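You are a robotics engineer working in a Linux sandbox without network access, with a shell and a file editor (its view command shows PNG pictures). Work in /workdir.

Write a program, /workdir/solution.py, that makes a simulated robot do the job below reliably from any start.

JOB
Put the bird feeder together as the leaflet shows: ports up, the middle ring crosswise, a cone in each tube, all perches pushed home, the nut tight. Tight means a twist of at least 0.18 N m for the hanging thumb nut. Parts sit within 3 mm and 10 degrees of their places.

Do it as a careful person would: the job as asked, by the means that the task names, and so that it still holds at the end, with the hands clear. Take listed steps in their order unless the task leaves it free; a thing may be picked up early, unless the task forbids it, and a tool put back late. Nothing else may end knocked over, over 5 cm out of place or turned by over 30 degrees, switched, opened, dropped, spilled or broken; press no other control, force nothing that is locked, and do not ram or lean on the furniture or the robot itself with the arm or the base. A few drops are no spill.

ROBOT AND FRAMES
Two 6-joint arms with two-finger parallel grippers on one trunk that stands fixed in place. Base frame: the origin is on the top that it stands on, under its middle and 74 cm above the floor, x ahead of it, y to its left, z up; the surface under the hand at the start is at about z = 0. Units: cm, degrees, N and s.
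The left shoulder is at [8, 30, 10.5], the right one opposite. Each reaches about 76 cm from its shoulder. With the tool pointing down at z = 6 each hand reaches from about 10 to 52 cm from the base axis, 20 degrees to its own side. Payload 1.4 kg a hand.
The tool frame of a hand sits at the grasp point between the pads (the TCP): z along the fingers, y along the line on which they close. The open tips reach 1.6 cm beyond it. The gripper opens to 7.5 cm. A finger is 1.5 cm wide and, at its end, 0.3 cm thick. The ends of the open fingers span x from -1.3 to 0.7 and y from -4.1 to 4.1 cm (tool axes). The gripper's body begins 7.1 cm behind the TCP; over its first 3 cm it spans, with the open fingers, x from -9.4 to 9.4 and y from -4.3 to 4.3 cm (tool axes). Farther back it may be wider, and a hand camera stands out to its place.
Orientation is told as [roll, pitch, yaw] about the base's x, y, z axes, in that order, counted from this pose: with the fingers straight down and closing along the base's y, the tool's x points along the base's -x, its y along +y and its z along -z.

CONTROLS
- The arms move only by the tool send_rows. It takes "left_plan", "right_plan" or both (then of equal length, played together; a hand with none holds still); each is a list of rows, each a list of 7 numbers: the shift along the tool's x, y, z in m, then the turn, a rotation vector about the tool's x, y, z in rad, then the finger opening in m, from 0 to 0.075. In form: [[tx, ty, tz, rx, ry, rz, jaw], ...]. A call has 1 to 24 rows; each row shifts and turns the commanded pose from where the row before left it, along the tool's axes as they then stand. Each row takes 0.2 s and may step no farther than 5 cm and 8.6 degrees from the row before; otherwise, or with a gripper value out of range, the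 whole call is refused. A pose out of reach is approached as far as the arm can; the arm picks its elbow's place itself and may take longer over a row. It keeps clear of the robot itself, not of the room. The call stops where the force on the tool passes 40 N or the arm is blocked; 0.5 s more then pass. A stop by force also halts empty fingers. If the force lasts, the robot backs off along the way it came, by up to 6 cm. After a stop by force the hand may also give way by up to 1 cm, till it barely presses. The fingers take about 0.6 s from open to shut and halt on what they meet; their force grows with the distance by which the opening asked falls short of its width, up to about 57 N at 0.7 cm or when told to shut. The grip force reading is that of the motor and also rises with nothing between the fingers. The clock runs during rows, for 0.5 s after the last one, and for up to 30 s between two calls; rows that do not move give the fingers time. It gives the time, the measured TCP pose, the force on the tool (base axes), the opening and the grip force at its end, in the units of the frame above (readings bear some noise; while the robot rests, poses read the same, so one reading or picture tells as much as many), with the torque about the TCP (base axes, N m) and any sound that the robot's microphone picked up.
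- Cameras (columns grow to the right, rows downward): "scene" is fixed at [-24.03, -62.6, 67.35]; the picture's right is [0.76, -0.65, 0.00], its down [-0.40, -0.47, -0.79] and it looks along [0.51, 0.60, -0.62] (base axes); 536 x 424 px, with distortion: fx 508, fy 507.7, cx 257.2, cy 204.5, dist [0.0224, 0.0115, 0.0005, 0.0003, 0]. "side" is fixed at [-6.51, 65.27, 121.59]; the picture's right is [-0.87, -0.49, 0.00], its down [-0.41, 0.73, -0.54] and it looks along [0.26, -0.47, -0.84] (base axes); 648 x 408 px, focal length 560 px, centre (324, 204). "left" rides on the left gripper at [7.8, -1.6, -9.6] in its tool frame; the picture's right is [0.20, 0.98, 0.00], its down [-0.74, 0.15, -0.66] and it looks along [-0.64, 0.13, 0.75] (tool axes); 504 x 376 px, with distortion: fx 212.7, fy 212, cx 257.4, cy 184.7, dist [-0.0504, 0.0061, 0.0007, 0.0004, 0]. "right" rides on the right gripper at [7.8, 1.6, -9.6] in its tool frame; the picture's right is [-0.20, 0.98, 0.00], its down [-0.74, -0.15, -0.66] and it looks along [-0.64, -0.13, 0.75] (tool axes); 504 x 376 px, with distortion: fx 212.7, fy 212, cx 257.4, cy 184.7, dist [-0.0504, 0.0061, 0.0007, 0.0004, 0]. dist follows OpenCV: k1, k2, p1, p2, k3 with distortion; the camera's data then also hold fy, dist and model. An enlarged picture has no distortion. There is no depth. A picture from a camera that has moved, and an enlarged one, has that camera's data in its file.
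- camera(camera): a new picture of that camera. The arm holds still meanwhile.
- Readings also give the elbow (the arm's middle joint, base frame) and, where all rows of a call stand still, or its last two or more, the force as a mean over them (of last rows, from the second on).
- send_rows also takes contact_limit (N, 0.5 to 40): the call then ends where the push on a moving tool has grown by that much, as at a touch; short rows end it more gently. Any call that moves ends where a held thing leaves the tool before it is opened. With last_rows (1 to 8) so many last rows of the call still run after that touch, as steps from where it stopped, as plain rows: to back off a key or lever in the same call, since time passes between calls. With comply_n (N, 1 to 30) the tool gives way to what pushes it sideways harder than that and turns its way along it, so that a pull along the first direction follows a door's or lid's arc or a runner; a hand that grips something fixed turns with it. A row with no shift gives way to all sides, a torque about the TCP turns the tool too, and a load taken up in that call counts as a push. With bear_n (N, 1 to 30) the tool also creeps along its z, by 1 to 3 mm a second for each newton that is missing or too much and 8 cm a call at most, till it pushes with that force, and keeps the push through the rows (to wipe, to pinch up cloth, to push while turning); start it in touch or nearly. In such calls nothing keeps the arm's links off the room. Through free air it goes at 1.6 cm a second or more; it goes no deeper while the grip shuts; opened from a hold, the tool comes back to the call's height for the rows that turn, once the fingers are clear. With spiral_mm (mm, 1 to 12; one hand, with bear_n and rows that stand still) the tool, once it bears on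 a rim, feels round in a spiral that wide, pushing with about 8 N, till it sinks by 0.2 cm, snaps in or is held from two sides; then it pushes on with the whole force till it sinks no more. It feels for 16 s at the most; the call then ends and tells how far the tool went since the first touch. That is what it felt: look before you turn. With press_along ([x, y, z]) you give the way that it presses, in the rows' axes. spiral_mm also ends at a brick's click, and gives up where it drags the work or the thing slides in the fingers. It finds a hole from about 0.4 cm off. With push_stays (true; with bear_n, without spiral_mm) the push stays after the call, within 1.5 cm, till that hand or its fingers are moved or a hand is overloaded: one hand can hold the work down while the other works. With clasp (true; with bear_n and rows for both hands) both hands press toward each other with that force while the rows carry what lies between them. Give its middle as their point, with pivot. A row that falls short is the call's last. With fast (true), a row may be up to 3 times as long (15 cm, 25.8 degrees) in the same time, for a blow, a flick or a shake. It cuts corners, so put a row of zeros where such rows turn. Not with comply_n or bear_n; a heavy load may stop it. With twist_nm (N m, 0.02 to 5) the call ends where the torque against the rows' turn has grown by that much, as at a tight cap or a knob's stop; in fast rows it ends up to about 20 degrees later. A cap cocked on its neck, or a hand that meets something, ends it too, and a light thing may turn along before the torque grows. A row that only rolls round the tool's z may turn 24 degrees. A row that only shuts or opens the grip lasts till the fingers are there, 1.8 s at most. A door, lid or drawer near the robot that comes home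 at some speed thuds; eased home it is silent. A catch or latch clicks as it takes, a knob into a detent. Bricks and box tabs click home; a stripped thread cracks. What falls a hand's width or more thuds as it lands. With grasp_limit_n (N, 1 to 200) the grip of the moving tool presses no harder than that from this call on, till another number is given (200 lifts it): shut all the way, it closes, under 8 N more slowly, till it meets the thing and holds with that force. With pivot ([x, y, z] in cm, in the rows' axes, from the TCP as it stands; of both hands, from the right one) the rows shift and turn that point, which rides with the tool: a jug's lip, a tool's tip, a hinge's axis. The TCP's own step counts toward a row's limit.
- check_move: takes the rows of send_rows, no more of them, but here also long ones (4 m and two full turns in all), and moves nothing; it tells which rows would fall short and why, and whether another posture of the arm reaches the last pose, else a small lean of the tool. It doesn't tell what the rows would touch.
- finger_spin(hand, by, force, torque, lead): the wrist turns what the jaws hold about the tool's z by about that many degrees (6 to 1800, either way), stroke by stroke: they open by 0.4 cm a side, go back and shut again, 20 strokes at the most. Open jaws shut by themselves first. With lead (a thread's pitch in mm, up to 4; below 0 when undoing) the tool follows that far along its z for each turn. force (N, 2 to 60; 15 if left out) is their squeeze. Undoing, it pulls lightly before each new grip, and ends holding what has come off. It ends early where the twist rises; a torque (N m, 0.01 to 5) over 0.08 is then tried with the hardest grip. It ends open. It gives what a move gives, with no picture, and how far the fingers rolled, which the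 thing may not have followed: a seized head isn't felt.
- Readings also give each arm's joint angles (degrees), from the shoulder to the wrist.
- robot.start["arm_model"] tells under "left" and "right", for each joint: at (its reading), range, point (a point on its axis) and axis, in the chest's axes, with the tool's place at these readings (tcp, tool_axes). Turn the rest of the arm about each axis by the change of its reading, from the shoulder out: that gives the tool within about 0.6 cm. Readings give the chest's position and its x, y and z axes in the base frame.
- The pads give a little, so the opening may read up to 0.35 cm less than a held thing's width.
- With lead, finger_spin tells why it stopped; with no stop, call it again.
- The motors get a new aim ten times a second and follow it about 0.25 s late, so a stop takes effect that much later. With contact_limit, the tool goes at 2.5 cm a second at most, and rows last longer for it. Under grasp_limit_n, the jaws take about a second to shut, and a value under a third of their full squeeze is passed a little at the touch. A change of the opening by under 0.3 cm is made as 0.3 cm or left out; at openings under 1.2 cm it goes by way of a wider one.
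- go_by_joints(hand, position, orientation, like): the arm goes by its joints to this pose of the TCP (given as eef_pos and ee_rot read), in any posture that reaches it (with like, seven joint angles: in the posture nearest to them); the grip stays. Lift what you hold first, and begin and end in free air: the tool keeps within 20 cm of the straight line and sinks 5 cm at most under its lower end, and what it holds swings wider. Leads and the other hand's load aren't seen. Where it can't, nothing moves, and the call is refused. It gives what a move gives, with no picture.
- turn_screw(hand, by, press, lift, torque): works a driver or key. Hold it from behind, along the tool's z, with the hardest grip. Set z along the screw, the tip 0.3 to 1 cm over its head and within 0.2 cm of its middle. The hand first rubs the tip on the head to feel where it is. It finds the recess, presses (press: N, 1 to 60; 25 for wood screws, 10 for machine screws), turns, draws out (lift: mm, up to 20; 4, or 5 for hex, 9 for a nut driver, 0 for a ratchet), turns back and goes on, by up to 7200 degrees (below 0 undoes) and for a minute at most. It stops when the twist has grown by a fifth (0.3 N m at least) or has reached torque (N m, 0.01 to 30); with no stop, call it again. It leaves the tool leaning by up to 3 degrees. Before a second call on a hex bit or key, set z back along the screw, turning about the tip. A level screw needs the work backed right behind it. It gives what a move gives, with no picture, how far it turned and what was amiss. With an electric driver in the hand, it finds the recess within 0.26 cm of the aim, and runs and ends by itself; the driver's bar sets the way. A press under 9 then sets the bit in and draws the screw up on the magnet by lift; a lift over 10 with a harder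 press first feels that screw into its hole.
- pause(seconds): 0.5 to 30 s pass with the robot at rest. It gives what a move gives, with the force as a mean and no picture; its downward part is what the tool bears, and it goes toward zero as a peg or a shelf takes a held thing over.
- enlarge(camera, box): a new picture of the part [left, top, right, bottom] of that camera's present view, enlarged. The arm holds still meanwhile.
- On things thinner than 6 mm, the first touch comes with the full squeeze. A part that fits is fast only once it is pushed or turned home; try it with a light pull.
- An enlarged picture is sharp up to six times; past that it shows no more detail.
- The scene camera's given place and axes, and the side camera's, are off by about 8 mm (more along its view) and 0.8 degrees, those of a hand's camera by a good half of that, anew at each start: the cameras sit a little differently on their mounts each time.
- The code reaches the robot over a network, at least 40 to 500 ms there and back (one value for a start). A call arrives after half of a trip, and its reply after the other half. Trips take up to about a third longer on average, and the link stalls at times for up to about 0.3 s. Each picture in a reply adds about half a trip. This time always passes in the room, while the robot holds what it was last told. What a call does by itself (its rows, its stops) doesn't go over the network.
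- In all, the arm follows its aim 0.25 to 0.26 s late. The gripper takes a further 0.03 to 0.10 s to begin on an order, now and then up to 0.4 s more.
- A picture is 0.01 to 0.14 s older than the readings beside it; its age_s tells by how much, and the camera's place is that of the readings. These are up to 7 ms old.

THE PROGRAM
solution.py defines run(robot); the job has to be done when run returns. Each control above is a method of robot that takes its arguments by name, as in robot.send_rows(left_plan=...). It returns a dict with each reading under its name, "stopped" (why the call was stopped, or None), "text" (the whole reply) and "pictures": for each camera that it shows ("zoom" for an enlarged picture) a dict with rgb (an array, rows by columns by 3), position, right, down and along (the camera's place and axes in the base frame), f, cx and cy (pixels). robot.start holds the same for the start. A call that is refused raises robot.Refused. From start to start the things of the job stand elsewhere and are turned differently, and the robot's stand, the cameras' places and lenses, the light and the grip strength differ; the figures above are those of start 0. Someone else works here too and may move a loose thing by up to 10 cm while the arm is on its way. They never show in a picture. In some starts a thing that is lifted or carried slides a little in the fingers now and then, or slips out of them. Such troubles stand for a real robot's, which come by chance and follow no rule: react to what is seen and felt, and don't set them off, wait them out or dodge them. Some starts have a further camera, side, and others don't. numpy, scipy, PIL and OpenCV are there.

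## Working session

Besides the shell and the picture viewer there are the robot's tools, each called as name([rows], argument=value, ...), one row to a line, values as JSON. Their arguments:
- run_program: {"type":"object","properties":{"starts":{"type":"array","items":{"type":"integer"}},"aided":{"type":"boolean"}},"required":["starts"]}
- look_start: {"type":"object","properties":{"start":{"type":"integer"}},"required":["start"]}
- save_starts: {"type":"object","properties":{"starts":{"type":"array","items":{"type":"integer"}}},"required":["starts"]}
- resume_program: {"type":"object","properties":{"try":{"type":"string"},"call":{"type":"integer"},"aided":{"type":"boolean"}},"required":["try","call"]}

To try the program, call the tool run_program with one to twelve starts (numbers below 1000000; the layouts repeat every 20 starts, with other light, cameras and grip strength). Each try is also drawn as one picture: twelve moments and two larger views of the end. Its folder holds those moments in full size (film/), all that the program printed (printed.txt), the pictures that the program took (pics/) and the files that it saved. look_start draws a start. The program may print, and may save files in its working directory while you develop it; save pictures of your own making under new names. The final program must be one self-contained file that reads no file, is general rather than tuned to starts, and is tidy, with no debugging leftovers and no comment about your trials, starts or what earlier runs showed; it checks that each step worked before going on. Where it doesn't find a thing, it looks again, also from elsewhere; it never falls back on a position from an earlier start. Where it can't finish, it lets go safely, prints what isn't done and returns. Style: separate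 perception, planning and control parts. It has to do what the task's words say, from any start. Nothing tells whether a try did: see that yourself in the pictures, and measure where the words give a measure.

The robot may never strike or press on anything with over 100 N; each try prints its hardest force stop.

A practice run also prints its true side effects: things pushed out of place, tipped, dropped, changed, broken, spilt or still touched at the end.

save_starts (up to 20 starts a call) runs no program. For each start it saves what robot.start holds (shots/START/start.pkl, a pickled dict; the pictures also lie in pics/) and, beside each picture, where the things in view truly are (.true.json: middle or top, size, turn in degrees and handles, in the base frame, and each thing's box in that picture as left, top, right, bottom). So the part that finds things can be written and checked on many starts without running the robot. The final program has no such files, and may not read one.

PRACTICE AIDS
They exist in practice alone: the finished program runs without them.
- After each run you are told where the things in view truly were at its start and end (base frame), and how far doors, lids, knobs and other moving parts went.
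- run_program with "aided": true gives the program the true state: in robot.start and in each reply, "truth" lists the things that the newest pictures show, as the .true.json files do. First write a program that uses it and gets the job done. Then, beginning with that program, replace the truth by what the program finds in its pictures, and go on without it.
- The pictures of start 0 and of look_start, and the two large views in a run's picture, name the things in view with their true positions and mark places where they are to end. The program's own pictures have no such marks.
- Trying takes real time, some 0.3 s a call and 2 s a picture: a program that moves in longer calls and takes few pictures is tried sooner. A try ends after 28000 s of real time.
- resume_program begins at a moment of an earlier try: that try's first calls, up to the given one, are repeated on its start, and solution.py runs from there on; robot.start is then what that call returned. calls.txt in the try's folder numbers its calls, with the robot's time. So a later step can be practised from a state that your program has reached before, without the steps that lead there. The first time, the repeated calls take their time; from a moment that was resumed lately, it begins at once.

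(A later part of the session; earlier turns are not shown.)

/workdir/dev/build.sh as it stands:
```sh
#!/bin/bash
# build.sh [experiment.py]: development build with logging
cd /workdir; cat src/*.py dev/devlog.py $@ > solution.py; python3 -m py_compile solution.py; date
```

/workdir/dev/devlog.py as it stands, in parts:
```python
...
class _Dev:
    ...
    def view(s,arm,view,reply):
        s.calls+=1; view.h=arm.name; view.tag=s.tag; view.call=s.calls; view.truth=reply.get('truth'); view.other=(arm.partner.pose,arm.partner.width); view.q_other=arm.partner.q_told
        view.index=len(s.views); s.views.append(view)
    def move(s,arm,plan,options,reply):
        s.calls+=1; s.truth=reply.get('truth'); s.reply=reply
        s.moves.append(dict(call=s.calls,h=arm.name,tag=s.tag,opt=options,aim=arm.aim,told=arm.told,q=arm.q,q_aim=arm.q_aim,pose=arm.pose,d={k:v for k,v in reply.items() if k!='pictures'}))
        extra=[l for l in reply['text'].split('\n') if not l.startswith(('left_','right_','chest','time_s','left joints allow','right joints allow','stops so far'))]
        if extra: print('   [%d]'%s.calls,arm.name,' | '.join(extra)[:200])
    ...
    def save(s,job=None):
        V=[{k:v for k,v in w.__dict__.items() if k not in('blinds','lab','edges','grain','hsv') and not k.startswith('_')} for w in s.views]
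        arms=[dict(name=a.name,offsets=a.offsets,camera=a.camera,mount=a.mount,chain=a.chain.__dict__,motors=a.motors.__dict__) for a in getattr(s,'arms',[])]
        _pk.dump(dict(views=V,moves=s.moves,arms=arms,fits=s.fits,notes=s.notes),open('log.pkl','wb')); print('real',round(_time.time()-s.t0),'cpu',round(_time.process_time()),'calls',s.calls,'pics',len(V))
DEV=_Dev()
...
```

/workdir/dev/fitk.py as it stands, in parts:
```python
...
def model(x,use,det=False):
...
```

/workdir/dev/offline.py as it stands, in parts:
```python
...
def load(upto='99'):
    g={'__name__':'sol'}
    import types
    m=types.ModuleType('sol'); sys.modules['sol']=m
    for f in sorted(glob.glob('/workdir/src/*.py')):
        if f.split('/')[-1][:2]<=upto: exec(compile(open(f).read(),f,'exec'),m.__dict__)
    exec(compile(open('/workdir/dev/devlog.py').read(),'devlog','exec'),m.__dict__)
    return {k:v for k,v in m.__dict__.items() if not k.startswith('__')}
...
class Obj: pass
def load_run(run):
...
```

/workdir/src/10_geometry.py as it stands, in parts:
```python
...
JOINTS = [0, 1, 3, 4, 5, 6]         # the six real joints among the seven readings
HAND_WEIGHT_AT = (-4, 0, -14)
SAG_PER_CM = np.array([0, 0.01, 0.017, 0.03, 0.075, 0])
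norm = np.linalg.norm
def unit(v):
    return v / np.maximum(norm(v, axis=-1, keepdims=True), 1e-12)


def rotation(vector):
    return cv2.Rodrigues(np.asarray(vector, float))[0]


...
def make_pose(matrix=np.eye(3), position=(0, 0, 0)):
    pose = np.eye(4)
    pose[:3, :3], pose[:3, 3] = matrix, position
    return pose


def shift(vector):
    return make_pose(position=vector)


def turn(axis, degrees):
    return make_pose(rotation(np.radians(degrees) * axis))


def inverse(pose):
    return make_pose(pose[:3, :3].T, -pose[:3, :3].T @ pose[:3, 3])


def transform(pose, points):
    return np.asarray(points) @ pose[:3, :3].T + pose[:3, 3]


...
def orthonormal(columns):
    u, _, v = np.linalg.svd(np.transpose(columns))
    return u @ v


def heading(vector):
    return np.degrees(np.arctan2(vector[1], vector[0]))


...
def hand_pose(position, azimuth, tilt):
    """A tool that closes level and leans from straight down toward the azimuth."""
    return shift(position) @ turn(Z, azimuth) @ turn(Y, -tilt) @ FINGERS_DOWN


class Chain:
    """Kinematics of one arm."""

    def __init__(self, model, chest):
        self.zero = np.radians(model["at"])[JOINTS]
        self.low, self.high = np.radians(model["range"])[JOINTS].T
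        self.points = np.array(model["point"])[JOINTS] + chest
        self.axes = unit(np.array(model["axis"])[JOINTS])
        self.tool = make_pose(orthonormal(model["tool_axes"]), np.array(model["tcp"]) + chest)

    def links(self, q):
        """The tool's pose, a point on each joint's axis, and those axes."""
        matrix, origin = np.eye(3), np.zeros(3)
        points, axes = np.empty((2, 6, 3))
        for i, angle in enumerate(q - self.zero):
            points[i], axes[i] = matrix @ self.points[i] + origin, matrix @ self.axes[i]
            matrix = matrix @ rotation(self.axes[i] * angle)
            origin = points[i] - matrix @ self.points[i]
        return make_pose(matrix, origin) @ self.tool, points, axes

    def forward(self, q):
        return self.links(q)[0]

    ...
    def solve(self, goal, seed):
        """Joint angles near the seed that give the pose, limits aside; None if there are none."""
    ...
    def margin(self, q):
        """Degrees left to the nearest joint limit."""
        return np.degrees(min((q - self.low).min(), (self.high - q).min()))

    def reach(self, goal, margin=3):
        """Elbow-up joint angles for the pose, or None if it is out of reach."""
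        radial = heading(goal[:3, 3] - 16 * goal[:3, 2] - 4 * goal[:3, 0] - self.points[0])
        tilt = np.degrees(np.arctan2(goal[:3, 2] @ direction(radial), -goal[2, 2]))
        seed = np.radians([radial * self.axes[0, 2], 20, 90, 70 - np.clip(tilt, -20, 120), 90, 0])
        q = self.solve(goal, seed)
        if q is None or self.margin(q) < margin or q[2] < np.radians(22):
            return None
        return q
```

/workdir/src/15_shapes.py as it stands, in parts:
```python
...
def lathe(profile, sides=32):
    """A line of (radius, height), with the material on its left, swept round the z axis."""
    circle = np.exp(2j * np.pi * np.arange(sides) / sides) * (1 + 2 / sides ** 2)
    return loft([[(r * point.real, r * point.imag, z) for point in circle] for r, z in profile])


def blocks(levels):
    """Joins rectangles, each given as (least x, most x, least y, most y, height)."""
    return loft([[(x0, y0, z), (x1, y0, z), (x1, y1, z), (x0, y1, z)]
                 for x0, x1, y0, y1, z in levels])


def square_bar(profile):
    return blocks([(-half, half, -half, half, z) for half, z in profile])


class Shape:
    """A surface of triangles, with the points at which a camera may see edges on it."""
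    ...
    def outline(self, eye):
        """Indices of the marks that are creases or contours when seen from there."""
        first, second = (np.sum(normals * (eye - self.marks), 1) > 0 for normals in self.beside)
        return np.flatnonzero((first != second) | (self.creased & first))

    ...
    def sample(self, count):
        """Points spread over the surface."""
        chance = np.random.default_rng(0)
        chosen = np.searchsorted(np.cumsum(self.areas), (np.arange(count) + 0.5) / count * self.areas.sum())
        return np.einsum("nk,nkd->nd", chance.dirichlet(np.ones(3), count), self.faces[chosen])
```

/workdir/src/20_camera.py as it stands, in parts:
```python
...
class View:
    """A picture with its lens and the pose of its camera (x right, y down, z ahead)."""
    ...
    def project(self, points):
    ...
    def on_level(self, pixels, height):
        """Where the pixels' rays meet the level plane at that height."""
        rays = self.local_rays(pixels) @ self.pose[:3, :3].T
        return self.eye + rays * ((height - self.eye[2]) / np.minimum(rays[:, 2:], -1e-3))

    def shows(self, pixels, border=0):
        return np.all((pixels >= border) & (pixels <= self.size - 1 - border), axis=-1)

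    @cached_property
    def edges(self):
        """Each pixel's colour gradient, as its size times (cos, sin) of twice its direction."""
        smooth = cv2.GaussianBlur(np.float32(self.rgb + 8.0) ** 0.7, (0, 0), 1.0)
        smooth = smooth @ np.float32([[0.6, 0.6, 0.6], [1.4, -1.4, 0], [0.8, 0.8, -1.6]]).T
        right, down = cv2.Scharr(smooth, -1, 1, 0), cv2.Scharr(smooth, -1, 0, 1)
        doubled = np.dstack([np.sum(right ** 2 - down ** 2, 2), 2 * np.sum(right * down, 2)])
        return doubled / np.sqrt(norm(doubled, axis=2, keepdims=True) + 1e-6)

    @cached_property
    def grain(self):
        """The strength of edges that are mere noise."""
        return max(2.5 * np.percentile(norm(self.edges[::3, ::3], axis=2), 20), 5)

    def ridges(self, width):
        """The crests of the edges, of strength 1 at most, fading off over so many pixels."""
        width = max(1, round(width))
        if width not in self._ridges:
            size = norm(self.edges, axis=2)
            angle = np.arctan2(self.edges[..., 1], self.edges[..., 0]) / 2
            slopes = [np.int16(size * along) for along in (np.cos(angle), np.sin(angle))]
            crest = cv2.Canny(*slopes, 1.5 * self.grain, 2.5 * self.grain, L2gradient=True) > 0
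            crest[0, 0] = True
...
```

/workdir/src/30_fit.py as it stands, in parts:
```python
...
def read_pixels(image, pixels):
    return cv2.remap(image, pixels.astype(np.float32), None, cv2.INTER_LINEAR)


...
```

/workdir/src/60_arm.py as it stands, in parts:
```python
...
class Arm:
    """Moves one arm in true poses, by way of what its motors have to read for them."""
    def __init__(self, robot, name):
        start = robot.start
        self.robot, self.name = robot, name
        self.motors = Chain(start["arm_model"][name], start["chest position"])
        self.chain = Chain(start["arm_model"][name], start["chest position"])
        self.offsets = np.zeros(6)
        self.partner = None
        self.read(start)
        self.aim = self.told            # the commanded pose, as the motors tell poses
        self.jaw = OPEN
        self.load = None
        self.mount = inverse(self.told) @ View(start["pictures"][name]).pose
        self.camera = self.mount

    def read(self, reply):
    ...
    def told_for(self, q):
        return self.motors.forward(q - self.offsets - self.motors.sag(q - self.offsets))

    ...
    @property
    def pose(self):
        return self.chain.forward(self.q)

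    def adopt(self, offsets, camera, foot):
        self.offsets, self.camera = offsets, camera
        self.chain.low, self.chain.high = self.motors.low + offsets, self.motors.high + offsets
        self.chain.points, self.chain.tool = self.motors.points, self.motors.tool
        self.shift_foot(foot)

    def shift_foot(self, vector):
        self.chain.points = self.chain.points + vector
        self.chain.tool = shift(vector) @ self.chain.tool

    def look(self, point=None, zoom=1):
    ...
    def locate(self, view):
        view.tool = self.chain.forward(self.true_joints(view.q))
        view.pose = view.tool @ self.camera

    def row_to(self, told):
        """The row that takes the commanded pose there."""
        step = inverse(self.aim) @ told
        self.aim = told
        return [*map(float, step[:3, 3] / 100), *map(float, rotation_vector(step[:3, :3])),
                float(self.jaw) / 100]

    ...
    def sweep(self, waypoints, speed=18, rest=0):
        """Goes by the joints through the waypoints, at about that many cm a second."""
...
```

```bash
cd /workdir; python3 - <<'EOF'
s=open('src/10_geometry.py').read()
a=s.index('class Chain:')
s=s[:a]+'''class Chain:
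    """Kinematics of one arm, kept for its upper arm upright and its fingers straight down."""

    def __init__(self, model, chest):
        self.zero = np.radians(model["at"])[JOINTS]
        self.low, self.high = np.radians(model["range"])[JOINTS].T
        self.points = np.array(model["point"])[JOINTS] + chest
        self.axes = unit(np.array(model["axis"])[JOINTS])
        self.tool = make_pose(orthonormal(model["tool_axes"]), np.array(model["tcp"]) + chest)
        self.tool, self.points, self.axes = self.links(UPRIGHT_ARM)
        self.zero = UPRIGHT_ARM

'''+s[s.index('    def links'):s.index('    def reach')]+'''    def reach(self, goal, margin=2):
        """Elbow-up joint angles for the pose, or None if it is out of reach."""
        foot, shoulder, elbow, wrist, cross, _ = self.points
        drop = wrist[2] - cross[2]
        centre = transform(goal @ inverse(self.tool), wrist - drop * Z) - foot
        swing = turn(Z, heading(centre))[:3, :3]
        bend = swing.T @ goal[:3, :3] @ self.tool[:3, :3].T
        pitch = np.arctan2(bend[0, 2], bend[2, 2])
        roll, spin = np.arcsin(np.clip(-bend[1, 2], -1, 1)), np.arctan2(bend[1, 0], bend[1, 1])
        span = centre @ swing + drop * rotation(pitch * Y)[:, 2] + foot - shoulder
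        span, upper, fore = (complex(v[2], v[0]) for v in (span, elbow - shoulder, wrist - elbow))
        cosine = (abs(span) ** 2 + abs(upper) ** 2 - abs(fore) ** 2) / (2 * abs(span * upper))
        if abs(cosine) > 0.99:
            return None
        lean = np.angle(span / upper) - np.arccos(cosine)
        slope = np.angle((span - upper * np.exp(1j * lean)) / fore)
        angles = [np.radians(heading(centre)), lean, slope - lean, pitch - slope, roll, spin]
        q = self.zero + np.sum(self.axes * [Z, Y, Y, Y, X, Z], 1) * angles
        return self.solve(goal, q) if self.margin(q) >= margin else None

'''
s=s.replace("HAND_WEIGHT_AT =","UPRIGHT_ARM = np.radians([0, 0, 90, 90, 90, 0])\nHAND_WEIGHT_AT =")
open('src/10_geometry.py','w').write(s)
EOF
cat > dev/t8.py <<'EOF'
from offline import *
for s in (0,13,7):
  st=pickle.load(open(f'/workdir/shots/{s}/start.pkl','rb'))
  for h in('left','right'):
    c=Chain(st['arm_model'][h],st['chest position']); rng=np.random.default_rng(0); ok=bad=none=0; t=time.time()
    for k in range(300):
        q=np.radians([rng.uniform(-80,80),rng.uniform(-30,50),rng.uniform(30,140),rng.uniform(-80,80),rng.uniform(10,170),rng.uniform(-110,110)])
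        r=c.reach(c.forward(q))
        if r is None: none+=1
        elif np.abs(r-q).max()<1e-2: ok+=1
        else: bad+=1
    print(s,h,ok,bad,none,round((time.time()-t)/.3,2),'ms',np.degrees(c.low),np.degrees(c.high),c.tool[:3,3],c.points[0])
print(c.axes.round(4).tolist(),c.points)
EOF
cd dev; python3 t8.py
```

```text
0 left 278 2 20 0.43 ms [-148.  -88.    2.  -88.    2. -118.] [173. 118. 175.  88. 178. 118.] [28.1  29.99 18.87] [ 6.   29.99  6.4 ]
0 right 277 2 21 0.43 ms [-148.  -88.    2.  -88.    2. -118.] [173. 118. 175.  88. 178. 118.] [ 28.1  -30.01  18.87] [  6.   -30.01   6.4 ]
13 left 277 2 21 0.42 ms [-148.  -88.    2.  -88.    2. -118.] [173. 118. 175.  88. 178. 118.] [28.1  30.   18.87] [ 6.   30.    6.41]
13 right 278 2 20 0.43 ms [-148.  -88.    2.  -88.    2. -118.] [173. 118. 175.  88. 178. 118.] [ 28.1  -30.    18.87] [  6.   -30.     6.41]
7 left 278 2 20 0.43 ms [-148.  -88.    2.  -88.    2. -118.] [173. 118. 175.  88. 178. 118.] [28.1  29.99 18.86] [ 6.   29.99  6.4 ]
7 right 277 2 21 0.43 ms [-148.  -88.    2.  -88.    2. -118.] [173. 118. 175.  88. 178. 118.] [ 28.1  -30.01  18.86] [  6.   -30.01   6.4 ]
[[0.0, 0.0, 1.0], [-0.0001, 1.0, 0.0], [-0.0001, 1.0, -0.0], [-0.0001, 1.0, -0.0], [-1.0, -0.0001, 0.0001], [-0.0001, -0.0, -1.0]] [[  6.   -30.01   6.4 ]
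 [  8.   -30.01  10.49]
 [  8.   -30.01  36.9 ]
 [ 32.5  -30.    42.89]
 [ 36.45 -30.    35.49]
 [ 32.5  -30.01  31.96]]
```

```bash
cd /workdir; cat > src/17_parts.py <<'EOF'

# ======================================================================================
# The parts of the kit and the hand
# ======================================================================================

SOCKET_HEIGHT, SOCKET_MOUTH = 0.93, 4.3
PERCH_LENGTH = 6.4
ROD_TOP, BOSS_TOP, DISH_RADIUS = 24.7, 2.0, 7.08
RECESS = 0.6                            # how deep a tube sits in a ring
OPEN = 7.5


def ring_shape():
    pieces = [lathe([(2.64, 0), (2.85, 0), (2.85, 3), (2.64, 3), (2.64, 2.4), (2.2, 2.4),
                     (2.2, 0.6), (2.64, 0.6), (2.64, 0)]),
              square_bar([(0.44, 0.6), (0.79, 0.6), (0.79, 2.4), (0.44, 2.4), (0.44, 0.6)])]
    socket = np.concatenate([square_bar([(0.67, 2.7), (0.67, 4.27), (0, 4.27)]),
                             lathe([(0.42, 4.28), (0, 4.28)], 20)]) - SOCKET_HEIGHT * X
    port = lathe([(1, 2.92), (0, 2.92)], 20) * [0.47, 0.77, 1] - 2.27 * X
    return Shape(*pieces, *(transform(turn(Z, side) @ turn(Y, 90), piece)
                            for side in (0, 180) for piece in (socket, port)))


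@dataclass(frozen=True, eq=False)
class Kind:
    """A sort of part. Its frame has z along its axis and the origin in the middle of its foot."""
    name: str
    count: int
    shape: Shape
    width: float                        # where the fingers take it
    grip: float                         # height of the finger tips over its foot
    squeeze: float                      # N
    colour: tuple                       # least and most (hue, saturation, value)

    @property
    def height(self):
        return self.shape.faces[..., 2].max()

    @property
    def radius(self):
        return self.shape.faces[..., 1].max()


GREEN = (115, 0.36, 0.05), (178, 1, 0.6)
BASE = Kind("base", 1, Shape(
    lathe([(0, 0), (6.5, 0), (DISH_RADIUS, 1.6), (6.77, 1.6), (6.27, 0.4), (2.84, 0.4),
           (2.84, BOSS_TOP), (2.5, BOSS_TOP), (2.5, 2.47), (0, 2.47)], 40),
    square_bar([(0.38, 2.47), (0.38, 20.93), (0.2, 21.72)]),
    lathe([(0.29, 20.93), (0.29, 24.56), (0.18, ROD_TOP), (0, ROD_TOP)], 16), spacing=0.2),
    0.8, 10, 20, GREEN)
RING = Kind("ring", 3, ring_shape(), 5.7, 1.55, 25, GREEN)
CONE = Kind("cone", 3, Shape(lathe([(0.61, 0), (1.5, 0), (1.5, 0.22), (0.94, 1.1), (0.94, 2.6),
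                                    (0.61, 2.6), (0.61, 0)])),
            1.9, 1.55, 20, ((42, 0.5, 0.45), (66, 1, 1)))
TUBE = Kind("tube", 3, Shape(lathe([(2.22, 0), (2.49, 0), (2.49, 3.8), (2.22, 3.8), (2.22, 0)])),
            5.0, 1.9, 15, ((0, 0, 0.3), (360, 0.4, 1)))
PERCH = Kind("perch", 6, Shape(lathe([(0, 0), (0.29, 0), (0.4, 0.11), (0.4, PERCH_LENGTH - 0.11),
                                      (0.29, PERCH_LENGTH), (0, PERCH_LENGTH)], 16)),
             0.8, 4.5, 200, ((15, 0.12, 0.5), (55, 0.65, 1)))
ROOF = Kind("roof", 1, Shape(lathe([(0.6, 1.9), (6.26, 0), (6.26, 0.12), (1.2, 1.92), (1.2, 3.5),
                                    (0.6, 3.5), (0.6, 1.9)], 40), spacing=0.4),
            2.4, 2.2, 30, ((3, 0.38, 0.2), (27, 1, 1)))
WASHER = Kind("washer", 1, Shape(lathe([(0.35, 0), (1.1, 0), (1.1, 0.8), (0.35, 0.8), (0.35, 0)]),
                                 spacing=0.12),
              2.2, 0.15, 15, ((0, 0, 0), (360, 0.4, 0.33)))
NUT = Kind("nut", 1, Shape(lathe([(0.33, 0), (0.62, 0), (0.62, 0.4), (1.31, 0.4), (1.31, 1.6),
                                  (0.33, 1.6), (0.33, 0)]), spacing=0.15),
           2.7, 0.55, 25, ((33, 0.45, 0.15), (85, 1, 1)))
LOOSE_KINDS = (RING, CONE, TUBE, PERCH, ROOF, WASHER, NUT)


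@dataclass(eq=False)
class Part:
    kind: Kind
    pose: np.ndarray                    # in the room, or in the frame of its carrier
    carrier: object = None              # the arm or the part that it rides on

    @property
    def place(self):
        return self.pose if self.carrier is None else self.carrier.place @ self.pose

    @property
    def middle(self):
        return transform(self.place, self.kind.height / 2 * Z)

    def rides_on(self, thing):
        return self is thing or self.carrier is thing or (
            isinstance(self.carrier, Part) and self.carrier.rides_on(thing))


FINGER = blocks([(-9.4, 0.7, 0.53, 2.39, -6.1), (-9.4, 0.7, 0.45, 2.39, -4.9),
                 (-5.1, 0.7, 0.33, 1.66, -3.1), (-3.01, 0.7, 0.18, 0.8, -0.96),
                 (-0.52, 0.7, 0.0, 0.34, 1.6)])
FINGERS = {1: Shape(FINGER, spacing=0.15), -1: Shape(FINGER[:, ::-1] * [1, -1, 1], spacing=0.15)}
PALM = Shape(blocks([(-4.4, -4.4, 0, 0, -20), (-7.3, -1.5, -2.9, 2.9, -20), (-9.4, 0.7, -4.3, 4.3, -9),
                     (-9.4, 0.7, -4.3, 4.3, -6.2), (-4.4, -4.4, 0, 0, -6.2)]))


def hand_shapes(tool, opening):
    """The (shape, pose) that make up a hand."""
    return [(finger, tool @ shift(side * opening / 2 * Y)) for side, finger in FINGERS.items()] + [
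        (PALM, tool)]

EOF
cat > src/50_space.py <<'EOF'

# ======================================================================================
# Planning: free space and paths
# ======================================================================================

def balls(points, radius):
    return np.c_[np.reshape(points, (-1, 3)), np.full(np.size(points) // 3, radius)]


FINGER_BALLS = balls(np.r_[FINGERS[1].marks[::5], FINGERS[1].sample(30)], 0.15)
HAND_BALLS = np.r_[
    balls(np.linspace((-8.9, -3.8, -6.7), (-8.9, 3.8, -6.7), 13), 0.5),
    balls(list(itertools.product((-7.9, -4.4, -0.9), (-2.8, 0, 2.8), [-8.0])), 1.8),
    balls(np.linspace((-4.4, 0, -11), (-4.4, 0, -18), 3), 3.4),
    balls([(-8, 0, -10.5)], 1.8)]


class Body:
    """An arm in one posture, as balls."""

    def __init__(self, arm, q, opening):
        self.tool, (foot, shoulder, elbow, wrist, cross, _), axes = arm.chain.links(q)
        camera = arm.mount[:3, 3]
        finger = FINGER_BALLS + [0, opening / 2, 0, 0]
        self.hand = np.r_[finger, finger * [1, -1, 1, 1], HAND_BALLS, balls(camera, 1.6),
                          balls(np.linspace((-1, 0, -11.7), camera, 6), 0.7)]
        self.hand[:, :3] = transform(self.tool, self.hand[:, :3])
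        self.hand = np.r_[self.hand, balls(cross - 2 * axes[4], 3.9)]
        self.upper = np.r_[balls([foot - 2 * Z, shoulder], 5.8),
                           balls(np.linspace(shoulder, elbow, 10), 4.0)]
        self.fore = np.r_[balls(elbow, 6.0), balls(np.linspace(elbow + 3 * Z, wrist, 8), 4.4)]
        self.all = np.r_[self.hand, self.fore, self.upper]


def gap_between(first, second):
    return (cdist(first[:, :3], second[:, :3]) - first[:, 3:] - second[:, 3]).min()

EOF
cat > dev/e9.py <<'EOF'
def run(robot):
    L,R=Arm(robot,'left'),Arm(robot,'right'); L.partner,R.partner=R,L; DEV.arms=[L,R]
    rng=np.random.default_rng(0)
    L.sweep([L.chain.reach(hand_pose([33,24,22],-20,40))],rest=2)
    R.sweep([R.chain.reach(hand_pose([36,-14,24],45,50))],rest=2)
    other=Body(R,R.q,7.5).all; pole=balls(np.linspace((0,0,2),(0,0,60),30),2.5)
    n=[0,0,0]
    while min(n)<50:
        T=hand_pose([rng.uniform(0,50),rng.uniform(-20,40),rng.uniform(3,30)],rng.uniform(-150,60),rng.uniform(-20,75))
        q=L.chain.reach(T,5)
        if q is None: continue
        B=Body(L,q,7.5); g=np.array([gap_between(B.hand,B.upper),gap_between(B.all,pole),gap_between(B.all,other)]); k=g.argmin()
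        if n[k]>=50 or not -1<g[k]<5 or np.sort(g)[1]<6: continue
        n[k]+=1; keep=L.aim; rows=[L.row_to(L.told_for(L.q+(q-L.q)*t)) for t in (.25,.5,.75,1)]; L.aim=keep
        r=robot.check_move(left_plan=rows); DEV.notes.append((k,g,q,r['text']))
    DEV.save()
EOF
dev/build.sh dev/e9.py
```

```text
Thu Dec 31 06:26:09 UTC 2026
```

run_program(starts=[0], aided=true)

```text
start 0: the program ran to its end; ended at 25 s after 152 calls; force stops 0; side effects: none; picture: runs/011_start0/film.png
truly, at the start (base frame, cm): bird feeder base middle [31.0, -3.0, 12.4], turned -90.0 degrees; port ring middle [44.1, 35.0, 1.9], turned -90.0 degrees; yellow seed cone middle [44.1, 17.4, 1.7], turned -90.0 degrees; clear seed tube middle [44.1, 24.8, 2.3], turned -90.0 degrees; wooden perch middle [30.4, -27.3, 2.0], turned -90.0 degrees; wooden perch middle [30.4, -39.7, 2.0], turned -90.0 degrees; port ring middle [34.1, 35.0, 1.9], turned -90.0 degrees; yellow seed cone middle [34.1, 17.4, 1.7], turned -90.0 degrees; clear seed tube middle [34.1, 24.8, 2.3], turned -90.0 degrees; wooden perch middle [25.4, -27.3, 2.0], turned -90.0 degrees; wooden perch middle [25.4, -39.7, 2.0], turned -90.0 degrees; port ring middle [24.1, 35.0, 1.9], turned -90.0 degrees; yellow seed cone middle [24.1, 17.4, 1.7], turned -90.0 degrees; clear seed tube middle [24.1, 24.8, 2.3], turned -90.0 degrees; wooden perch middle [20.4, -27.3, 2.0], turned -90.0 degrees; wooden perch middle [20.4, -39.7, 2.0], turned -90.0 degrees
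truly, at the end (base frame, cm): bird feeder base middle [31.0, -3.0, 12.4], turned -90.0 degrees; port ring middle [44.1, 35.0, 1.9], turned -90.0 degrees; yellow seed cone middle [44.1, 17.4, 1.7], turned -90.0 degrees; clear seed tube middle [44.1, 24.8, 2.3], turned -90.0 degrees; wooden perch middle [30.4, -27.3, 2.0], turned -90.0 degrees; wooden perch middle [30.4, -39.7, 2.0], turned -90.0 degrees; port ring middle [34.1, 35.0, 1.9], turned -90.0 degrees; yellow seed cone middle [34.1, 17.4, 1.7], turned -90.0 degrees; clear seed tube middle [34.1, 24.8, 2.3], turned -90.0 degrees; wooden perch middle [25.4, -27.3, 2.0], turned -90.0 degrees; wooden perch middle [25.4, -39.7, 2.0], turned -90.0 degrees; port ring middle [24.1, 35.0, 1.9], turned -90.0 degrees; yellow seed cone middle [24.1, 17.4, 1.7], turned -90.0 degrees; clear seed tube middle [24.1, 24.8, 2.3], turned -90.0 degrees; wooden perch middle [20.4, -27.3, 2.0], turned -90.0 degrees; wooden perch middle [20.4, -39.7, 2.0], turned -90.0 degrees
real 27 cpu 2 calls 2 pics 0
```

```bash
cd /workdir; python3 - <<'EOF'
import pickle,numpy as np,re
N=pickle.load(open('runs/011_start0/log.pkl','rb'))['notes']
seen=set()
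for k,g,q,t in N:
    key=re.sub(r'[-\d., ]+','#',t)
    if key not in seen and len(seen)<6: seen.add(key); print(t[:300])
for kk in range(3):
    print(kk,' '.join('%.1f%s'%(g[k],'X' if 'meet' in t else '?' if 'short' in t else '') for k,g,q,t in sorted(N,key=lambda n:n[1].min()) if k==kk))
EOF
```

```text
every row is in reach
left hand would fall short: row 4 (row 4: the arm would meet the other arm; short by 8.6 cm and 6.0 degrees; another posture of the arm reaches the last pose)
left hand would fall short: row 4 (row 4: the arm would meet the other arm; short by 6.6 cm and 6.0 degrees; no clear posture reaches the last pose from here; it does with the tool turned by [-4.0, -14.0, 4.0] degrees about the base axes)
left hand would fall short: row 3, 4 (row 3: the arm would meet the robot's body; short by 2.7 cm and 6.0 degrees; no clear posture reaches the last pose from here; it does with the tool turned by [8.0, 4.0, 12.0] degrees about the base axes)
0 -1.0X -1.0 -0.7X -0.6 -0.6 -0.4 -0.4X -0.3 -0.2 0.1 0.4 0.8 1.0 1.1 1.3 1.4 1.6 1.6 1.7 1.9 2.1 2.2 2.2 2.6 2.7 2.9 2.9 3.0 3.1 3.2 3.5 3.5 3.6 3.6 3.7 3.8 3.8 3.8 3.9X 4.1 4.1 4.2 4.5 4.5 4.6 4.6 4.8 4.9 4.9 5.0
1 -1.0 -1.0 -0.8 -0.6 -0.3 0.1 0.1 0.3 0.3 0.4 0.6 0.8 0.9 0.9 1.1 1.1 1.2 1.2 1.2 1.2 1.7 1.8 1.9 1.9 2.0 2.1 2.1 2.1 2.2 2.2 2.3 2.5 2.5 2.5 2.7 2.7 2.8 3.1 3.4 3.6 3.6 3.8 3.8 3.9 4.1 4.3 4.5 4.6 4.6 4.9
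2 -0.8X -0.7 -0.7X -0.6 -0.6X -0.5 -0.5X -0.5X -0.4X -0.2X -0.2 -0.1X -0.1 -0.0X -0.0X 0.2 0.2 0.5 0.5X 0.5X 1.4 1.5X 1.6X 1.9 2.1 2.2 2.2 2.3 2.4 2.5 2.5 2.7 2.9 3.0 3.1 3.2X 3.2 3.2X 3.3 3.3X 3.3 3.4 3.6 4.0 4.5 4.6 4.6 4.7 4.9 4.9
```

```bash
cd /workdir/dev; cat > t9.py <<'EOF'
from offline import *
Lg=load_run('/workdir/runs/011_start0'); L,R=Lg['arms']['left'],Lg['arms']['right']; O=Body(R,Lg['moves'][1]['q'],7.5)
for k,g,q,t in sorted(Lg['notes'],key=lambda n:n[1].min()):
    if (k==2 and (g[k]<2.6 or 'meet' in t)) or (k==0 and 'meet' in t):
        B=Body(L,q,7.5); a,b=(B.all,O.all) if k==2 else (B.hand,B.upper); D=cdist(a[:,:3],b[:,:3])-a[:,3:]-b[:,3]; i,j=np.unravel_index(D.argmin(),D.shape)
        print(k,'X' if 'meet' in t else ' ',round(g[k],1),transform(inverse(B.tool),a[i,:3]).round(1),a[i,3],transform(inverse(O.tool),b[j,:3]).round(1),b[j,3],np.degrees(q).round(),t[27:38] if 'meet' in t else '')
EOF
python3 t9.py
```

```text
0 X -1.0 [ 7.9 -1.6 -9.5] 1.6 [ 2.8 51.6 17.6] 5.8 [-21. -62. 131.  78.  40. -50.]  row 4 (row
2 X -0.8 [ -5.2  -1.8 -16.6] 3.9 [-4.9  6.1 -6.1] 0.15 [ 59.  31.  61.  71. 134.  67.]  row 4 (row
2   -0.7 [ -8.   -0.  -10.5] 1.8 [0.7 3.8 1.5] 0.15 [ 48.  39.  74.  39.  31. -58.] 
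0 X -0.7 [ 0.7 -6.1 -4.7] 0.15 [ 4.9 50.9 15.1] 5.8 [ 88. -22. 139.  68.  94. -42.]  row 4 (row
2 X -0.7 [ -4.4   0.  -11. ] 3.4 [ 0.7  6.1 -6. ] 0.15 [ 65.  34.  57.  62.  78. -21.]  row 4 (row
2   -0.6 [-7.9  2.8 -8. ] 1.8 [-5.3  5.4 -3.2] 0.15 [ 54.  10.  93.  28.  71. -15.] 
2 X -0.6 [-8.9  1.3 -6.7] 0.5 [  6.2   1.4 -10. ] 0.7 [ 75.  44.  40.  68. 106.  27.]  row 4 (row
2   -0.5 [-6.8 -5.2 -3.8] 0.15 [-4.4  2.8 -8. ] 1.8 [ 72.  17.  77.  38. 148.  37.] 
2 X -0.5 [ -5.8   3.  -23.2] 4.4 [-8.   5.9 -4.3] 0.15 [ 51.  44.  55.  37. 117.  25.]  row 4 (row
2 X -0.5 [-7.9 -2.8 -8. ] 1.8 [-4.9  5.3 -2.8] 0.15 [ 67.  32.  56.  80. 136.  74.]  row 4 (row
2 X -0.4 [ -6.   -1.1 -16.6] 3.9 [0.2 4.1 1.6] 0.15 [ 55.  32.  84.  37. 109.  33.]  row 4 (row
0 X -0.4 [ 7.9 -1.6 -9.5] 1.6 [ 2.9 51.3 17.4] 5.8 [-11. -70. 162.  34. 102.   9.]  row 3, 4 (
2 X -0.2 [ -6.3  -0.3 -16.6] 3.9 [ 0.7  5.5 -6.1] 0.15 [67. 42. 58. 51. 95. 10.]  row 3, 4 (
2   -0.2 [ -4.4  -0.  -11. ] 3.4 [0.7 3.8 1.5] 0.15 [ 52.  28.  93.  -0.  72. -11.] 
2 X -0.1 [ -6.3  -0.5 -16.6] 3.9 [-7.3  5.8 -4. ] 0.15 [ 52.  24.  81.  24. 109.  15.]  row 4 (row
2   -0.1 [-9.4 -4.9 -4.9] 0.15 [-1.1 -4.6 -1. ] 0.15 [50. 35. 58. 48. 89. -2.] 
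2 X -0.0 [ -6.3   0.2 -16.6] 3.9 [0.7 4.3 0.4] 0.15 [57. 28. 92. 17. 84. -6.]  row 4 (row
2 X -0.0 [-9.4 -4.5 -6.1] 0.15 [-0.3  4.6 -1. ] 0.15 [ 68.  30.  64.  77. 127.  75.]  row 4 (row
2   0.2 [-2.3 -3.9 -0.3] 0.15 [-5.8  6.1 -4.9] 0.15 [ 44.  13.  67.  46.  62. -19.] 
2   0.2 [ -4.4   0.  -18. ] 3.4 [-0.5  3.9  1.6] 0.15 [ 49.  43.  63.  38. 137.  45.] 
2   0.5 [-6.5 -6.1 -4.9] 0.15 [-0.8  3.8  1.3] 0.15 [ 39.  39.  61.  41.  39. -43.] 
2 X 0.5 [-9.4  4.2 -5. ] 0.15 [ 7.9  1.7 -9.6] 1.6 [74. 45. 34. 82. 95. 13.]  row 4 (row
2 X 0.5 [ -7.8   3.9 -21.9] 4.4 [-0.5  4.1  1.6] 0.15 [ 53.  44.  77.  20. 134.  41.]  row 4 (row
2   1.4 [ -6.1  -1.  -16.6] 3.9 [-0.5  4.1  1.6] 0.15 [ 50.  29.  91.  21. 119.  30.] 
2 X 1.5 [ -6.3  -0.4 -16.6] 3.9 [ 7.9  1.7 -9.6] 1.6 [72. 45. 63. 53. 94. 11.]  row 3, 4 (
2 X 1.6 [ -4.   -1.9 -16.6] 3.9 [ 0.7  6.1 -6. ] 0.15 [ 68.  34.  64.  78.  73. 103.]  row 4 (row
2   1.9 [-0.8 -3.8  1.3] 0.15 [ 0.7  6.1 -4.7] 0.15 [ 65.  -9. 114.   1. 107.   5.] 
2   2.1 [-7.8  6.1 -6.1] 0.15 [ 0.7  6.1 -6. ] 0.15 [73. 16. 79. 47. 91.  1.] 
2   2.2 [-9.3  6.1 -4.9] 0.15 [ 7.9  1.7 -9.6] 1.6 [ 64.  15.  98.  27.  56. -34.] 
2   2.2 [-8.   5.9 -4.3] 0.15 [ 7.9  1.7 -9.6] 1.6 [ 68.  12. 117. -21.  66.  -7.] 
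2   2.3 [-9.4  4.9 -4.9] 0.15 [-2.6  6.1 -6.1] 0.15 [ 75.   6. 101.  17. 117.  17.] 
2   2.4 [-7.8 -6.1 -6.1] 0.15 [ 0.2 -4.1  1.6] 0.15 [44. 39. 72. 11. 76. -9.] 
2   2.5 [-9.4 -4.2 -5.6] 0.15 [0.2 4.1 1.6] 0.15 [ 39.  33.  78.  40.  42. -54.] 
2   2.5 [-7.9  2.8 -8. ] 1.8 [-6.   5.6 -3.5] 0.15 [ 53.  21.  63.  80.  83. -25.] 
2 X 3.2 [ -5.4   1.7 -16.6] 3.9 [ 0.7  6.1 -4.7] 0.15 [ 65.  28.  91.  34.  32. -58.]  row 4 (row
2 X 3.2 [-9.3 -6.1 -4.9] 0.15 [ 30.    8.9 -14.6] 5.8 [ 76.  32.  76.  46.  83. -13.]  row 3, 4 (
2 X 3.3 [ -5.9  -1.2 -16.6] 3.9 [ 0.7  6.1 -5.3] 0.15 [68. 33. 78. 63. 95. 39.]  row 4 (row
0 X 3.9 [ -4.4  -0.  -18. ] 3.4 [ 4.7 50.8 15.3] 5.8 [ 81. -53. 163.  15. 111.  14.]  row 4 (row
```

```bash
cd /workdir; python3 - <<'EOF'
s=open('src/50_space.py').read()
s=s.replace('''        self.hand = np.r_[self.hand, balls(cross - 2 * axes[4], 3.9)]
''','''        motor = cross + 0.5 * ((cross - wrist) @ axes[4]) * axes[4]
        self.hand = np.r_[self.hand, balls([motor, wrist], 4.4)]
''').replace("np.linspace(elbow + 3 * Z, wrist, 8)","np.linspace(elbow + 3 * Z, wrist, 8)[:-1]")
s+='''
TRUNK_BALLS = np.r_[balls(np.linspace((0, 0, 8), (0, 0, 60), 20), 3), balls((0, 0, 2), 6.5)]
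LEVERS = np.array([45, 45, 40, 28, 22, 13])     # about how far a joint moves the hand, per radian
FAR = 5.0


class Space:
    """The room that one arm has, with the other arm and all things where they are now."""

    def __init__(self, arm, scene, without=(), partner=True):
        self.arm, self.scene = arm, scene
        things = [part for part in scene.parts
                  if not any(part.rides_on(thing) for thing in (arm, *without))]
        self.things = cKDTree(np.concatenate([scene.fixtures] + [part.points for part in things]))
        other = arm.partner
        self.robot = np.r_[TRUNK_BALLS, Body(other, other.q, other.width).all] if partner else TRUNK_BALLS
        self.load = transform(inverse(arm.place), scene.points_of(arm))

    def gap(self, spheres):
        """How far the balls are from all things, up to FAR."""
        return self.things.query(spheres[:, :3], distance_upper_bound=2 * FAR + 1)[0] - spheres[:, 3]

    def clearance(self, q, opening=None):
        body = Body(self.arm, q, self.arm.width if opening is None else opening)
        hand = np.r_[body.hand, balls(transform(body.tool, self.load[::3]), 0.1)]
        moving = np.r_[hand, body.fore]
        floor = moving[:, 2] - moving[:, 3] - self.scene.level(moving) + 0.3
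        return min(FAR, floor.min(), self.gap(np.r_[moving, body.upper[5:]]).min(),
                   gap_between(hand, body.upper), gap_between(moving[::-1][::2], self.robot) - 1)

    def passable(self, start, goal, needs):
        """Whether the way by the joints keeps the clearance that needs(q) asks for."""
        way, gone = max(norm((goal - start) * LEVERS), 1e-6), 0
        while gone < way:
            q = start + (goal - start) * gone / way
            spare = self.clearance(q) - needs(q)
            if spare < 0:
                return False
            gone += 0.6 + 0.8 * spare
        return self.clearance(goal) >= needs(goal)

    def route(self, start, goal, margin=1.8):
        """Joint waypoints of a free way to the goal, or None. Grows a tree from either end."""
        ends = [(q, self.clearance(q) - 0.3) for q in (start, goal)]

        def needs(q):
            return min(margin, *(gap + 0.1 * norm((q - end) * LEVERS) for end, gap in ends))

        if self.passable(start, goal, needs):
            return [goal]
        chain, chance = self.arm.chain, np.random.default_rng(0)
        trees = [[[start]], [[goal]]]
        for attempt in range(600):
            spot = start + (goal - start) * chance.random()
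            spot += chance.normal(size=6) * chance.uniform(2, 8 + attempt / 15) / LEVERS
            spot, met = np.clip(spot, chain.low + 0.05, chain.high - 0.05), []
            if self.clearance(spot) < needs(spot):
                continue
            for tree in trees:
                branch = min(tree, key=lambda way: norm((way[-1] - spot) * LEVERS))
                if self.passable(branch[-1], spot, needs):
                    tree.append(branch + [spot])
                    met.append(branch)
            if len(met) == 2:
                return self.shortened(met[0] + [spot] + met[1][::-1], needs)
        return None

    def shortened(self, way, needs):
        if len(way) == 1:
            return []
        last = next(k for k in range(len(way) - 1, 0, -1)
                    if k == 1 or self.passable(way[0], way[k], needs))
        return [way[last]] + self.shortened(way[last:], needs)

    def comfort(self, tool, opening=None, clearance=0.0):
        """From 0 to 1, how far a pose is from joint limits and from touching; 0 if it won't do."""
        q = self.arm.chain.reach(tool)
        if q is None:
            return 0
        room = self.clearance(q, opening) - clearance
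        ease = min(self.arm.chain.margin(q), np.degrees(q[2]) - 25)
        return 0 if room < 0 else min(0.4 + 0.5 * room, 1) * np.clip(0.3 + ease / 25, 0.1, 1)


SIGHT = np.array([1.8, 0, 3.0])         # the camera has a free view through this point of the tool


def viewpoints(arm, target, distances, tilts, rolls=(0,)):
    """Poses of the hand from which its camera sees the target."""
    eye = arm.camera[:3, 3]
    for azimuth, distance, tilt, roll in itertools.product(range(0, 360, 15), distances, tilts, rolls):
        yield hand_pose(target, azimuth, tilt) @ turn(X, roll) @ shift(-eye - distance * unit(SIGHT - eye))

'''
open('src/50_space.py','w').write(s)

s=open('src/17_parts.py').read()
s=s.replace('''        return self.shape.faces[..., 1].max()
''','''        return self.shape.faces[..., 1].max()

    @cached_property
    def points(self):
        return np.r_[self.shape.sample(int(2 * self.shape.areas.sum())), self.shape.marks[::12]]
''').replace('''    def rides_on''','''    @property
    def points(self):
        return transform(self.place, self.kind.points)

    def rides_on''').replace("@dataclass(frozen=True, eq=False)","@dataclass(eq=False)")
s=s.replace('''FINGER = blocks''','''TRAY_FLOOR, TRAY_RIM = 0.4, 1.0


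class Scene:
    """What is known of the room."""

    def __init__(self, base):
        self.base = base
        self.parts = [base]
        self.trays = []                 # the corners of each, anticlockwise
        self.fixtures = np.zeros((0, 3))    # points on whatever else stands about

    def inside_trays(self, points):
        """How far each point is inside a tray's outline."""
        depth = np.full(len(points), -99.0)
        for corners in self.trays:
            inward = unit(np.roll(corners, -1, 0) - corners)[:, ::-1] * [-1, 1]
            depth = np.maximum(depth, (points[:, :2] @ inward.T - np.sum(corners * inward, 1)).min(1))
        return depth

    def level(self, points):
        return TRAY_FLOOR * (self.inside_trays(points) > 0)

    def points_of(self, thing):
        """Points on the thing, if it is a part, and on all that rides on it."""
        return np.concatenate([np.zeros((0, 3))] + [p.points for p in self.parts if p.rides_on(thing)])


FINGER = blocks''')
open('src/17_parts.py','w').write(s)

s=open('src/10_geometry.py').read()
s=s.replace('''    def links(self''','''    def move(self, change):
        """Stands the whole arm elsewhere."""
        self.points, self.tool = transform(change, self.points), change @ self.tool
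        self.axes = self.axes @ change[:3, :3].T

    def links(self''')
open('src/10_geometry.py','w').write(s)

s=open('src/60_arm.py').read()
s=s.replace("OPEN = 7.5\n","").replace("def pose(self)","def place(self)").replace("self.pose @","self.place @").replace("        self.load = None\n","")
s=s.replace('''        self.chain.points, self.chain.tool = self.motors.points, self.motors.tool
        self.shift_foot(foot)

    def shift_foot(self, vector):
        self.chain.points = self.chain.points + vector
        self.chain.tool = shift(vector) @ self.chain.tool
''','''        self.chain.move(shift(foot))
''').replace('''        view.pose = view.tool @ self.camera
''','''        view.pose = view.tool @ self.camera
        view.blinds = hand_shapes(view.tool, view.width)
''')
open('src/60_arm.py','w').write(s)
s=open('dev/devlog.py').read().replace("arm.partner.pose","arm.partner.place").replace("pose=arm.pose","pose=arm.place")
open('dev/devlog.py','w').write(s)
EOF
cat > src/40_find.py <<'EOF'

# ======================================================================================
# Perception: finding the things
# ======================================================================================

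CELL = 0.25
TABLE = np.dstack([*np.mgrid[0:66:CELL, -85:85:CELL], np.zeros((264, 680))])


def coloured(view, colour):
    """1 for each pixel of that colour, else 0."""
    return np.float32(cv2.inRange(view.hsv, *map(np.float32, colour)) > 0)


def colour_map(views, colour, height):
    """For each cell of the table, the share of the views that show the colour at that height."""
    cells, votes, weights = TABLE + height * Z, 0, 0
    for view in views:
        pixels, rays = view.project(cells), view.eye - cells
        weight = read_pixels(view.free, pixels) * (-rays @ view.pose[:3, 2] > 1)
        weight *= np.maximum(rays[..., 2], 0) / norm(rays, axis=2) ** 3 * view.focal[0] ** 2
        votes, weights = votes + weight * read_pixels(coloured(view, colour), pixels), weights + weight
    return np.float32(votes / (weights + 2))


def spot_dish(views):
    """Roughly where the base stands, by its wide green dish; None if no view shows it."""
    window = round(1.4 * DISH_RADIUS / CELL)
    share = cv2.blur(colour_map(views, BASE.colour, 1.2), (window, window))
    share[(TABLE[..., 0] < 12) | (TABLE[..., 0] > 52) | (np.abs(TABLE[..., 1]) > 45)] = 0
    print("dish", share.max())  # DEV
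    return TABLE.reshape(-1, 3)[share.argmax()] if share.max() > 0.5 else None

EOF
python3 - <<'EOF'
s=open('/workdir/src/20_camera.py').read()
s=s.replace('''    @cached_property
    def edges''','''    @cached_property
    def hsv(self):
        return cv2.cvtColor(cv2.GaussianBlur(np.float32(self.rgb / 255), (0, 0), 1), cv2.COLOR_RGB2HSV)

    @cached_property
    def free(self):
        """1 for each pixel that the camera's own fingers leave free, else 0."""
        free = np.ones(self.rgb.shape[:2], np.float32)
        for shape, pose in self.blinds[:2]:
            for corners in self.project(transform(pose, shape.faces)):
                cv2.fillConvexPoly(free, np.int32(corners), 0)
        return cv2.erode(free, np.ones((5, 5)))

    @cached_property
    def edges''')
open('/workdir/src/20_camera.py','w').write(s)
s=open('/workdir/dev/devlog.py').read().replace("'hsv')","'hsv','free')")
open('/workdir/dev/devlog.py','w').write(s)
EOF
cat > dev/t10.py <<'EOF'
from offline import *
import json
for s in range(20):
    st=pickle.load(open(f'/workdir/shots/{s}/start.pkl','rb')); r=Obj(); r.start=st; V=[]
    for n,p in st['pictures'].items():
        v=View(p); V.append(v)
        if n in('left','right'): a=Arm(r,n); v.blinds=hand_shapes(a.place,7.5)
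    print(s,list(st['pictures']),spot_dish(V),[spot_dish([v]) for v in V if not v.blinds])
EOF
cd dev; python3 t10.py | tr '\n' ' ' | sed 's/dish \(0\...\)[0-9]*/\1/g; s/\] \([01]\.\)/]\n\1/g' | cut -c1-220
```

```text
0.53 0.55 0.52 0 ['scene', 'right', 'left', 'side'] [32.75 -2.    0.  ] [array([30.75, -0.5 ,  0.  ]), array([33. , -4.5,  0. ])]
0.22 0.41 0.18 1 ['scene', 'right', 'left', 'side'] None [None, None]
0.71 0.71 0.70 2 ['scene', 'right', 'left', 'side'] [28.  -8.5  0. ] [array([29.25, -8.5 ,  0.  ]), array([27.5, -8.5,  0. ])]
0.34 0.47 0.18 3 ['scene', 'right', 'left', 'side'] None [None, None]
0.70 0.74 0.59 4 ['scene', 'right', 'left', 'side'] [27.25 -5.    0.  ] [array([27.  , -5.75,  0.  ]), array([27.25, -4.75,  0.  ])]
0.25 0.53 0.14 5 ['scene', 'right', 'left', 'side'] None [array([30.  , -4.25,  0.  ]), None]
0.37 0.72 0.16 6 ['scene', 'right', 'left', 'side'] None [array([27.25, -4.25,  0.  ]), None]
0.34 0.33 0.47 7 ['scene', 'right', 'left', 'side'] None [None, None]
0.62 0.82 0.47 8 ['scene', 'right', 'left', 'side'] [26.25 -4.    0.  ] [array([25.75, -5.25,  0.  ]), None]
0.34 0.59 0.11 9 ['scene', 'right', 'left', 'side'] None [array([32.75, -9.75,  0.  ]), None]
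0.79 0.68 0.83 10 ['scene', 'right', 'left', 'side'] [26.  -2.5  0. ] [array([24.5 , -3.25,  0.  ]), array([27.5, -2.5,  0. ])]
0.22 0.15 0.11 11 ['scene', 'right', 'left', 'side'] None [None, None]
0.23 0.25 0.08 12 ['scene', 'right', 'left', 'side'] None [None, None]
0.45 0.75 0.15 13 ['scene', 'right', 'left', 'side'] None [array([34.25, 21.  ,  0.  ]), None]
0.29 0.22 0.46 14 ['scene', 'right', 'left', 'side'] None [None, None]
0.28 0.45 0.21 15 ['scene', 'right', 'left', 'side'] None [None, None]
0.54 0.68 0.41 16 ['scene', 'right', 'left', 'side'] [32.25 -3.    0.  ] [array([32.  , -3.25,  0.  ]), None]
0.25 0.38 0.21 17 ['scene', 'right', 'left', 'side'] None [None, None]
0.19 0.18 0.16 18 ['scene', 'right', 'left', 'side'] None [None, None]
0.52 0.79 0.44 19 ['scene', 'right', 'left', 'side'] [24.25 -4.    0.  ] [array([23.25, -3.25,  0.  ]), None] 
```

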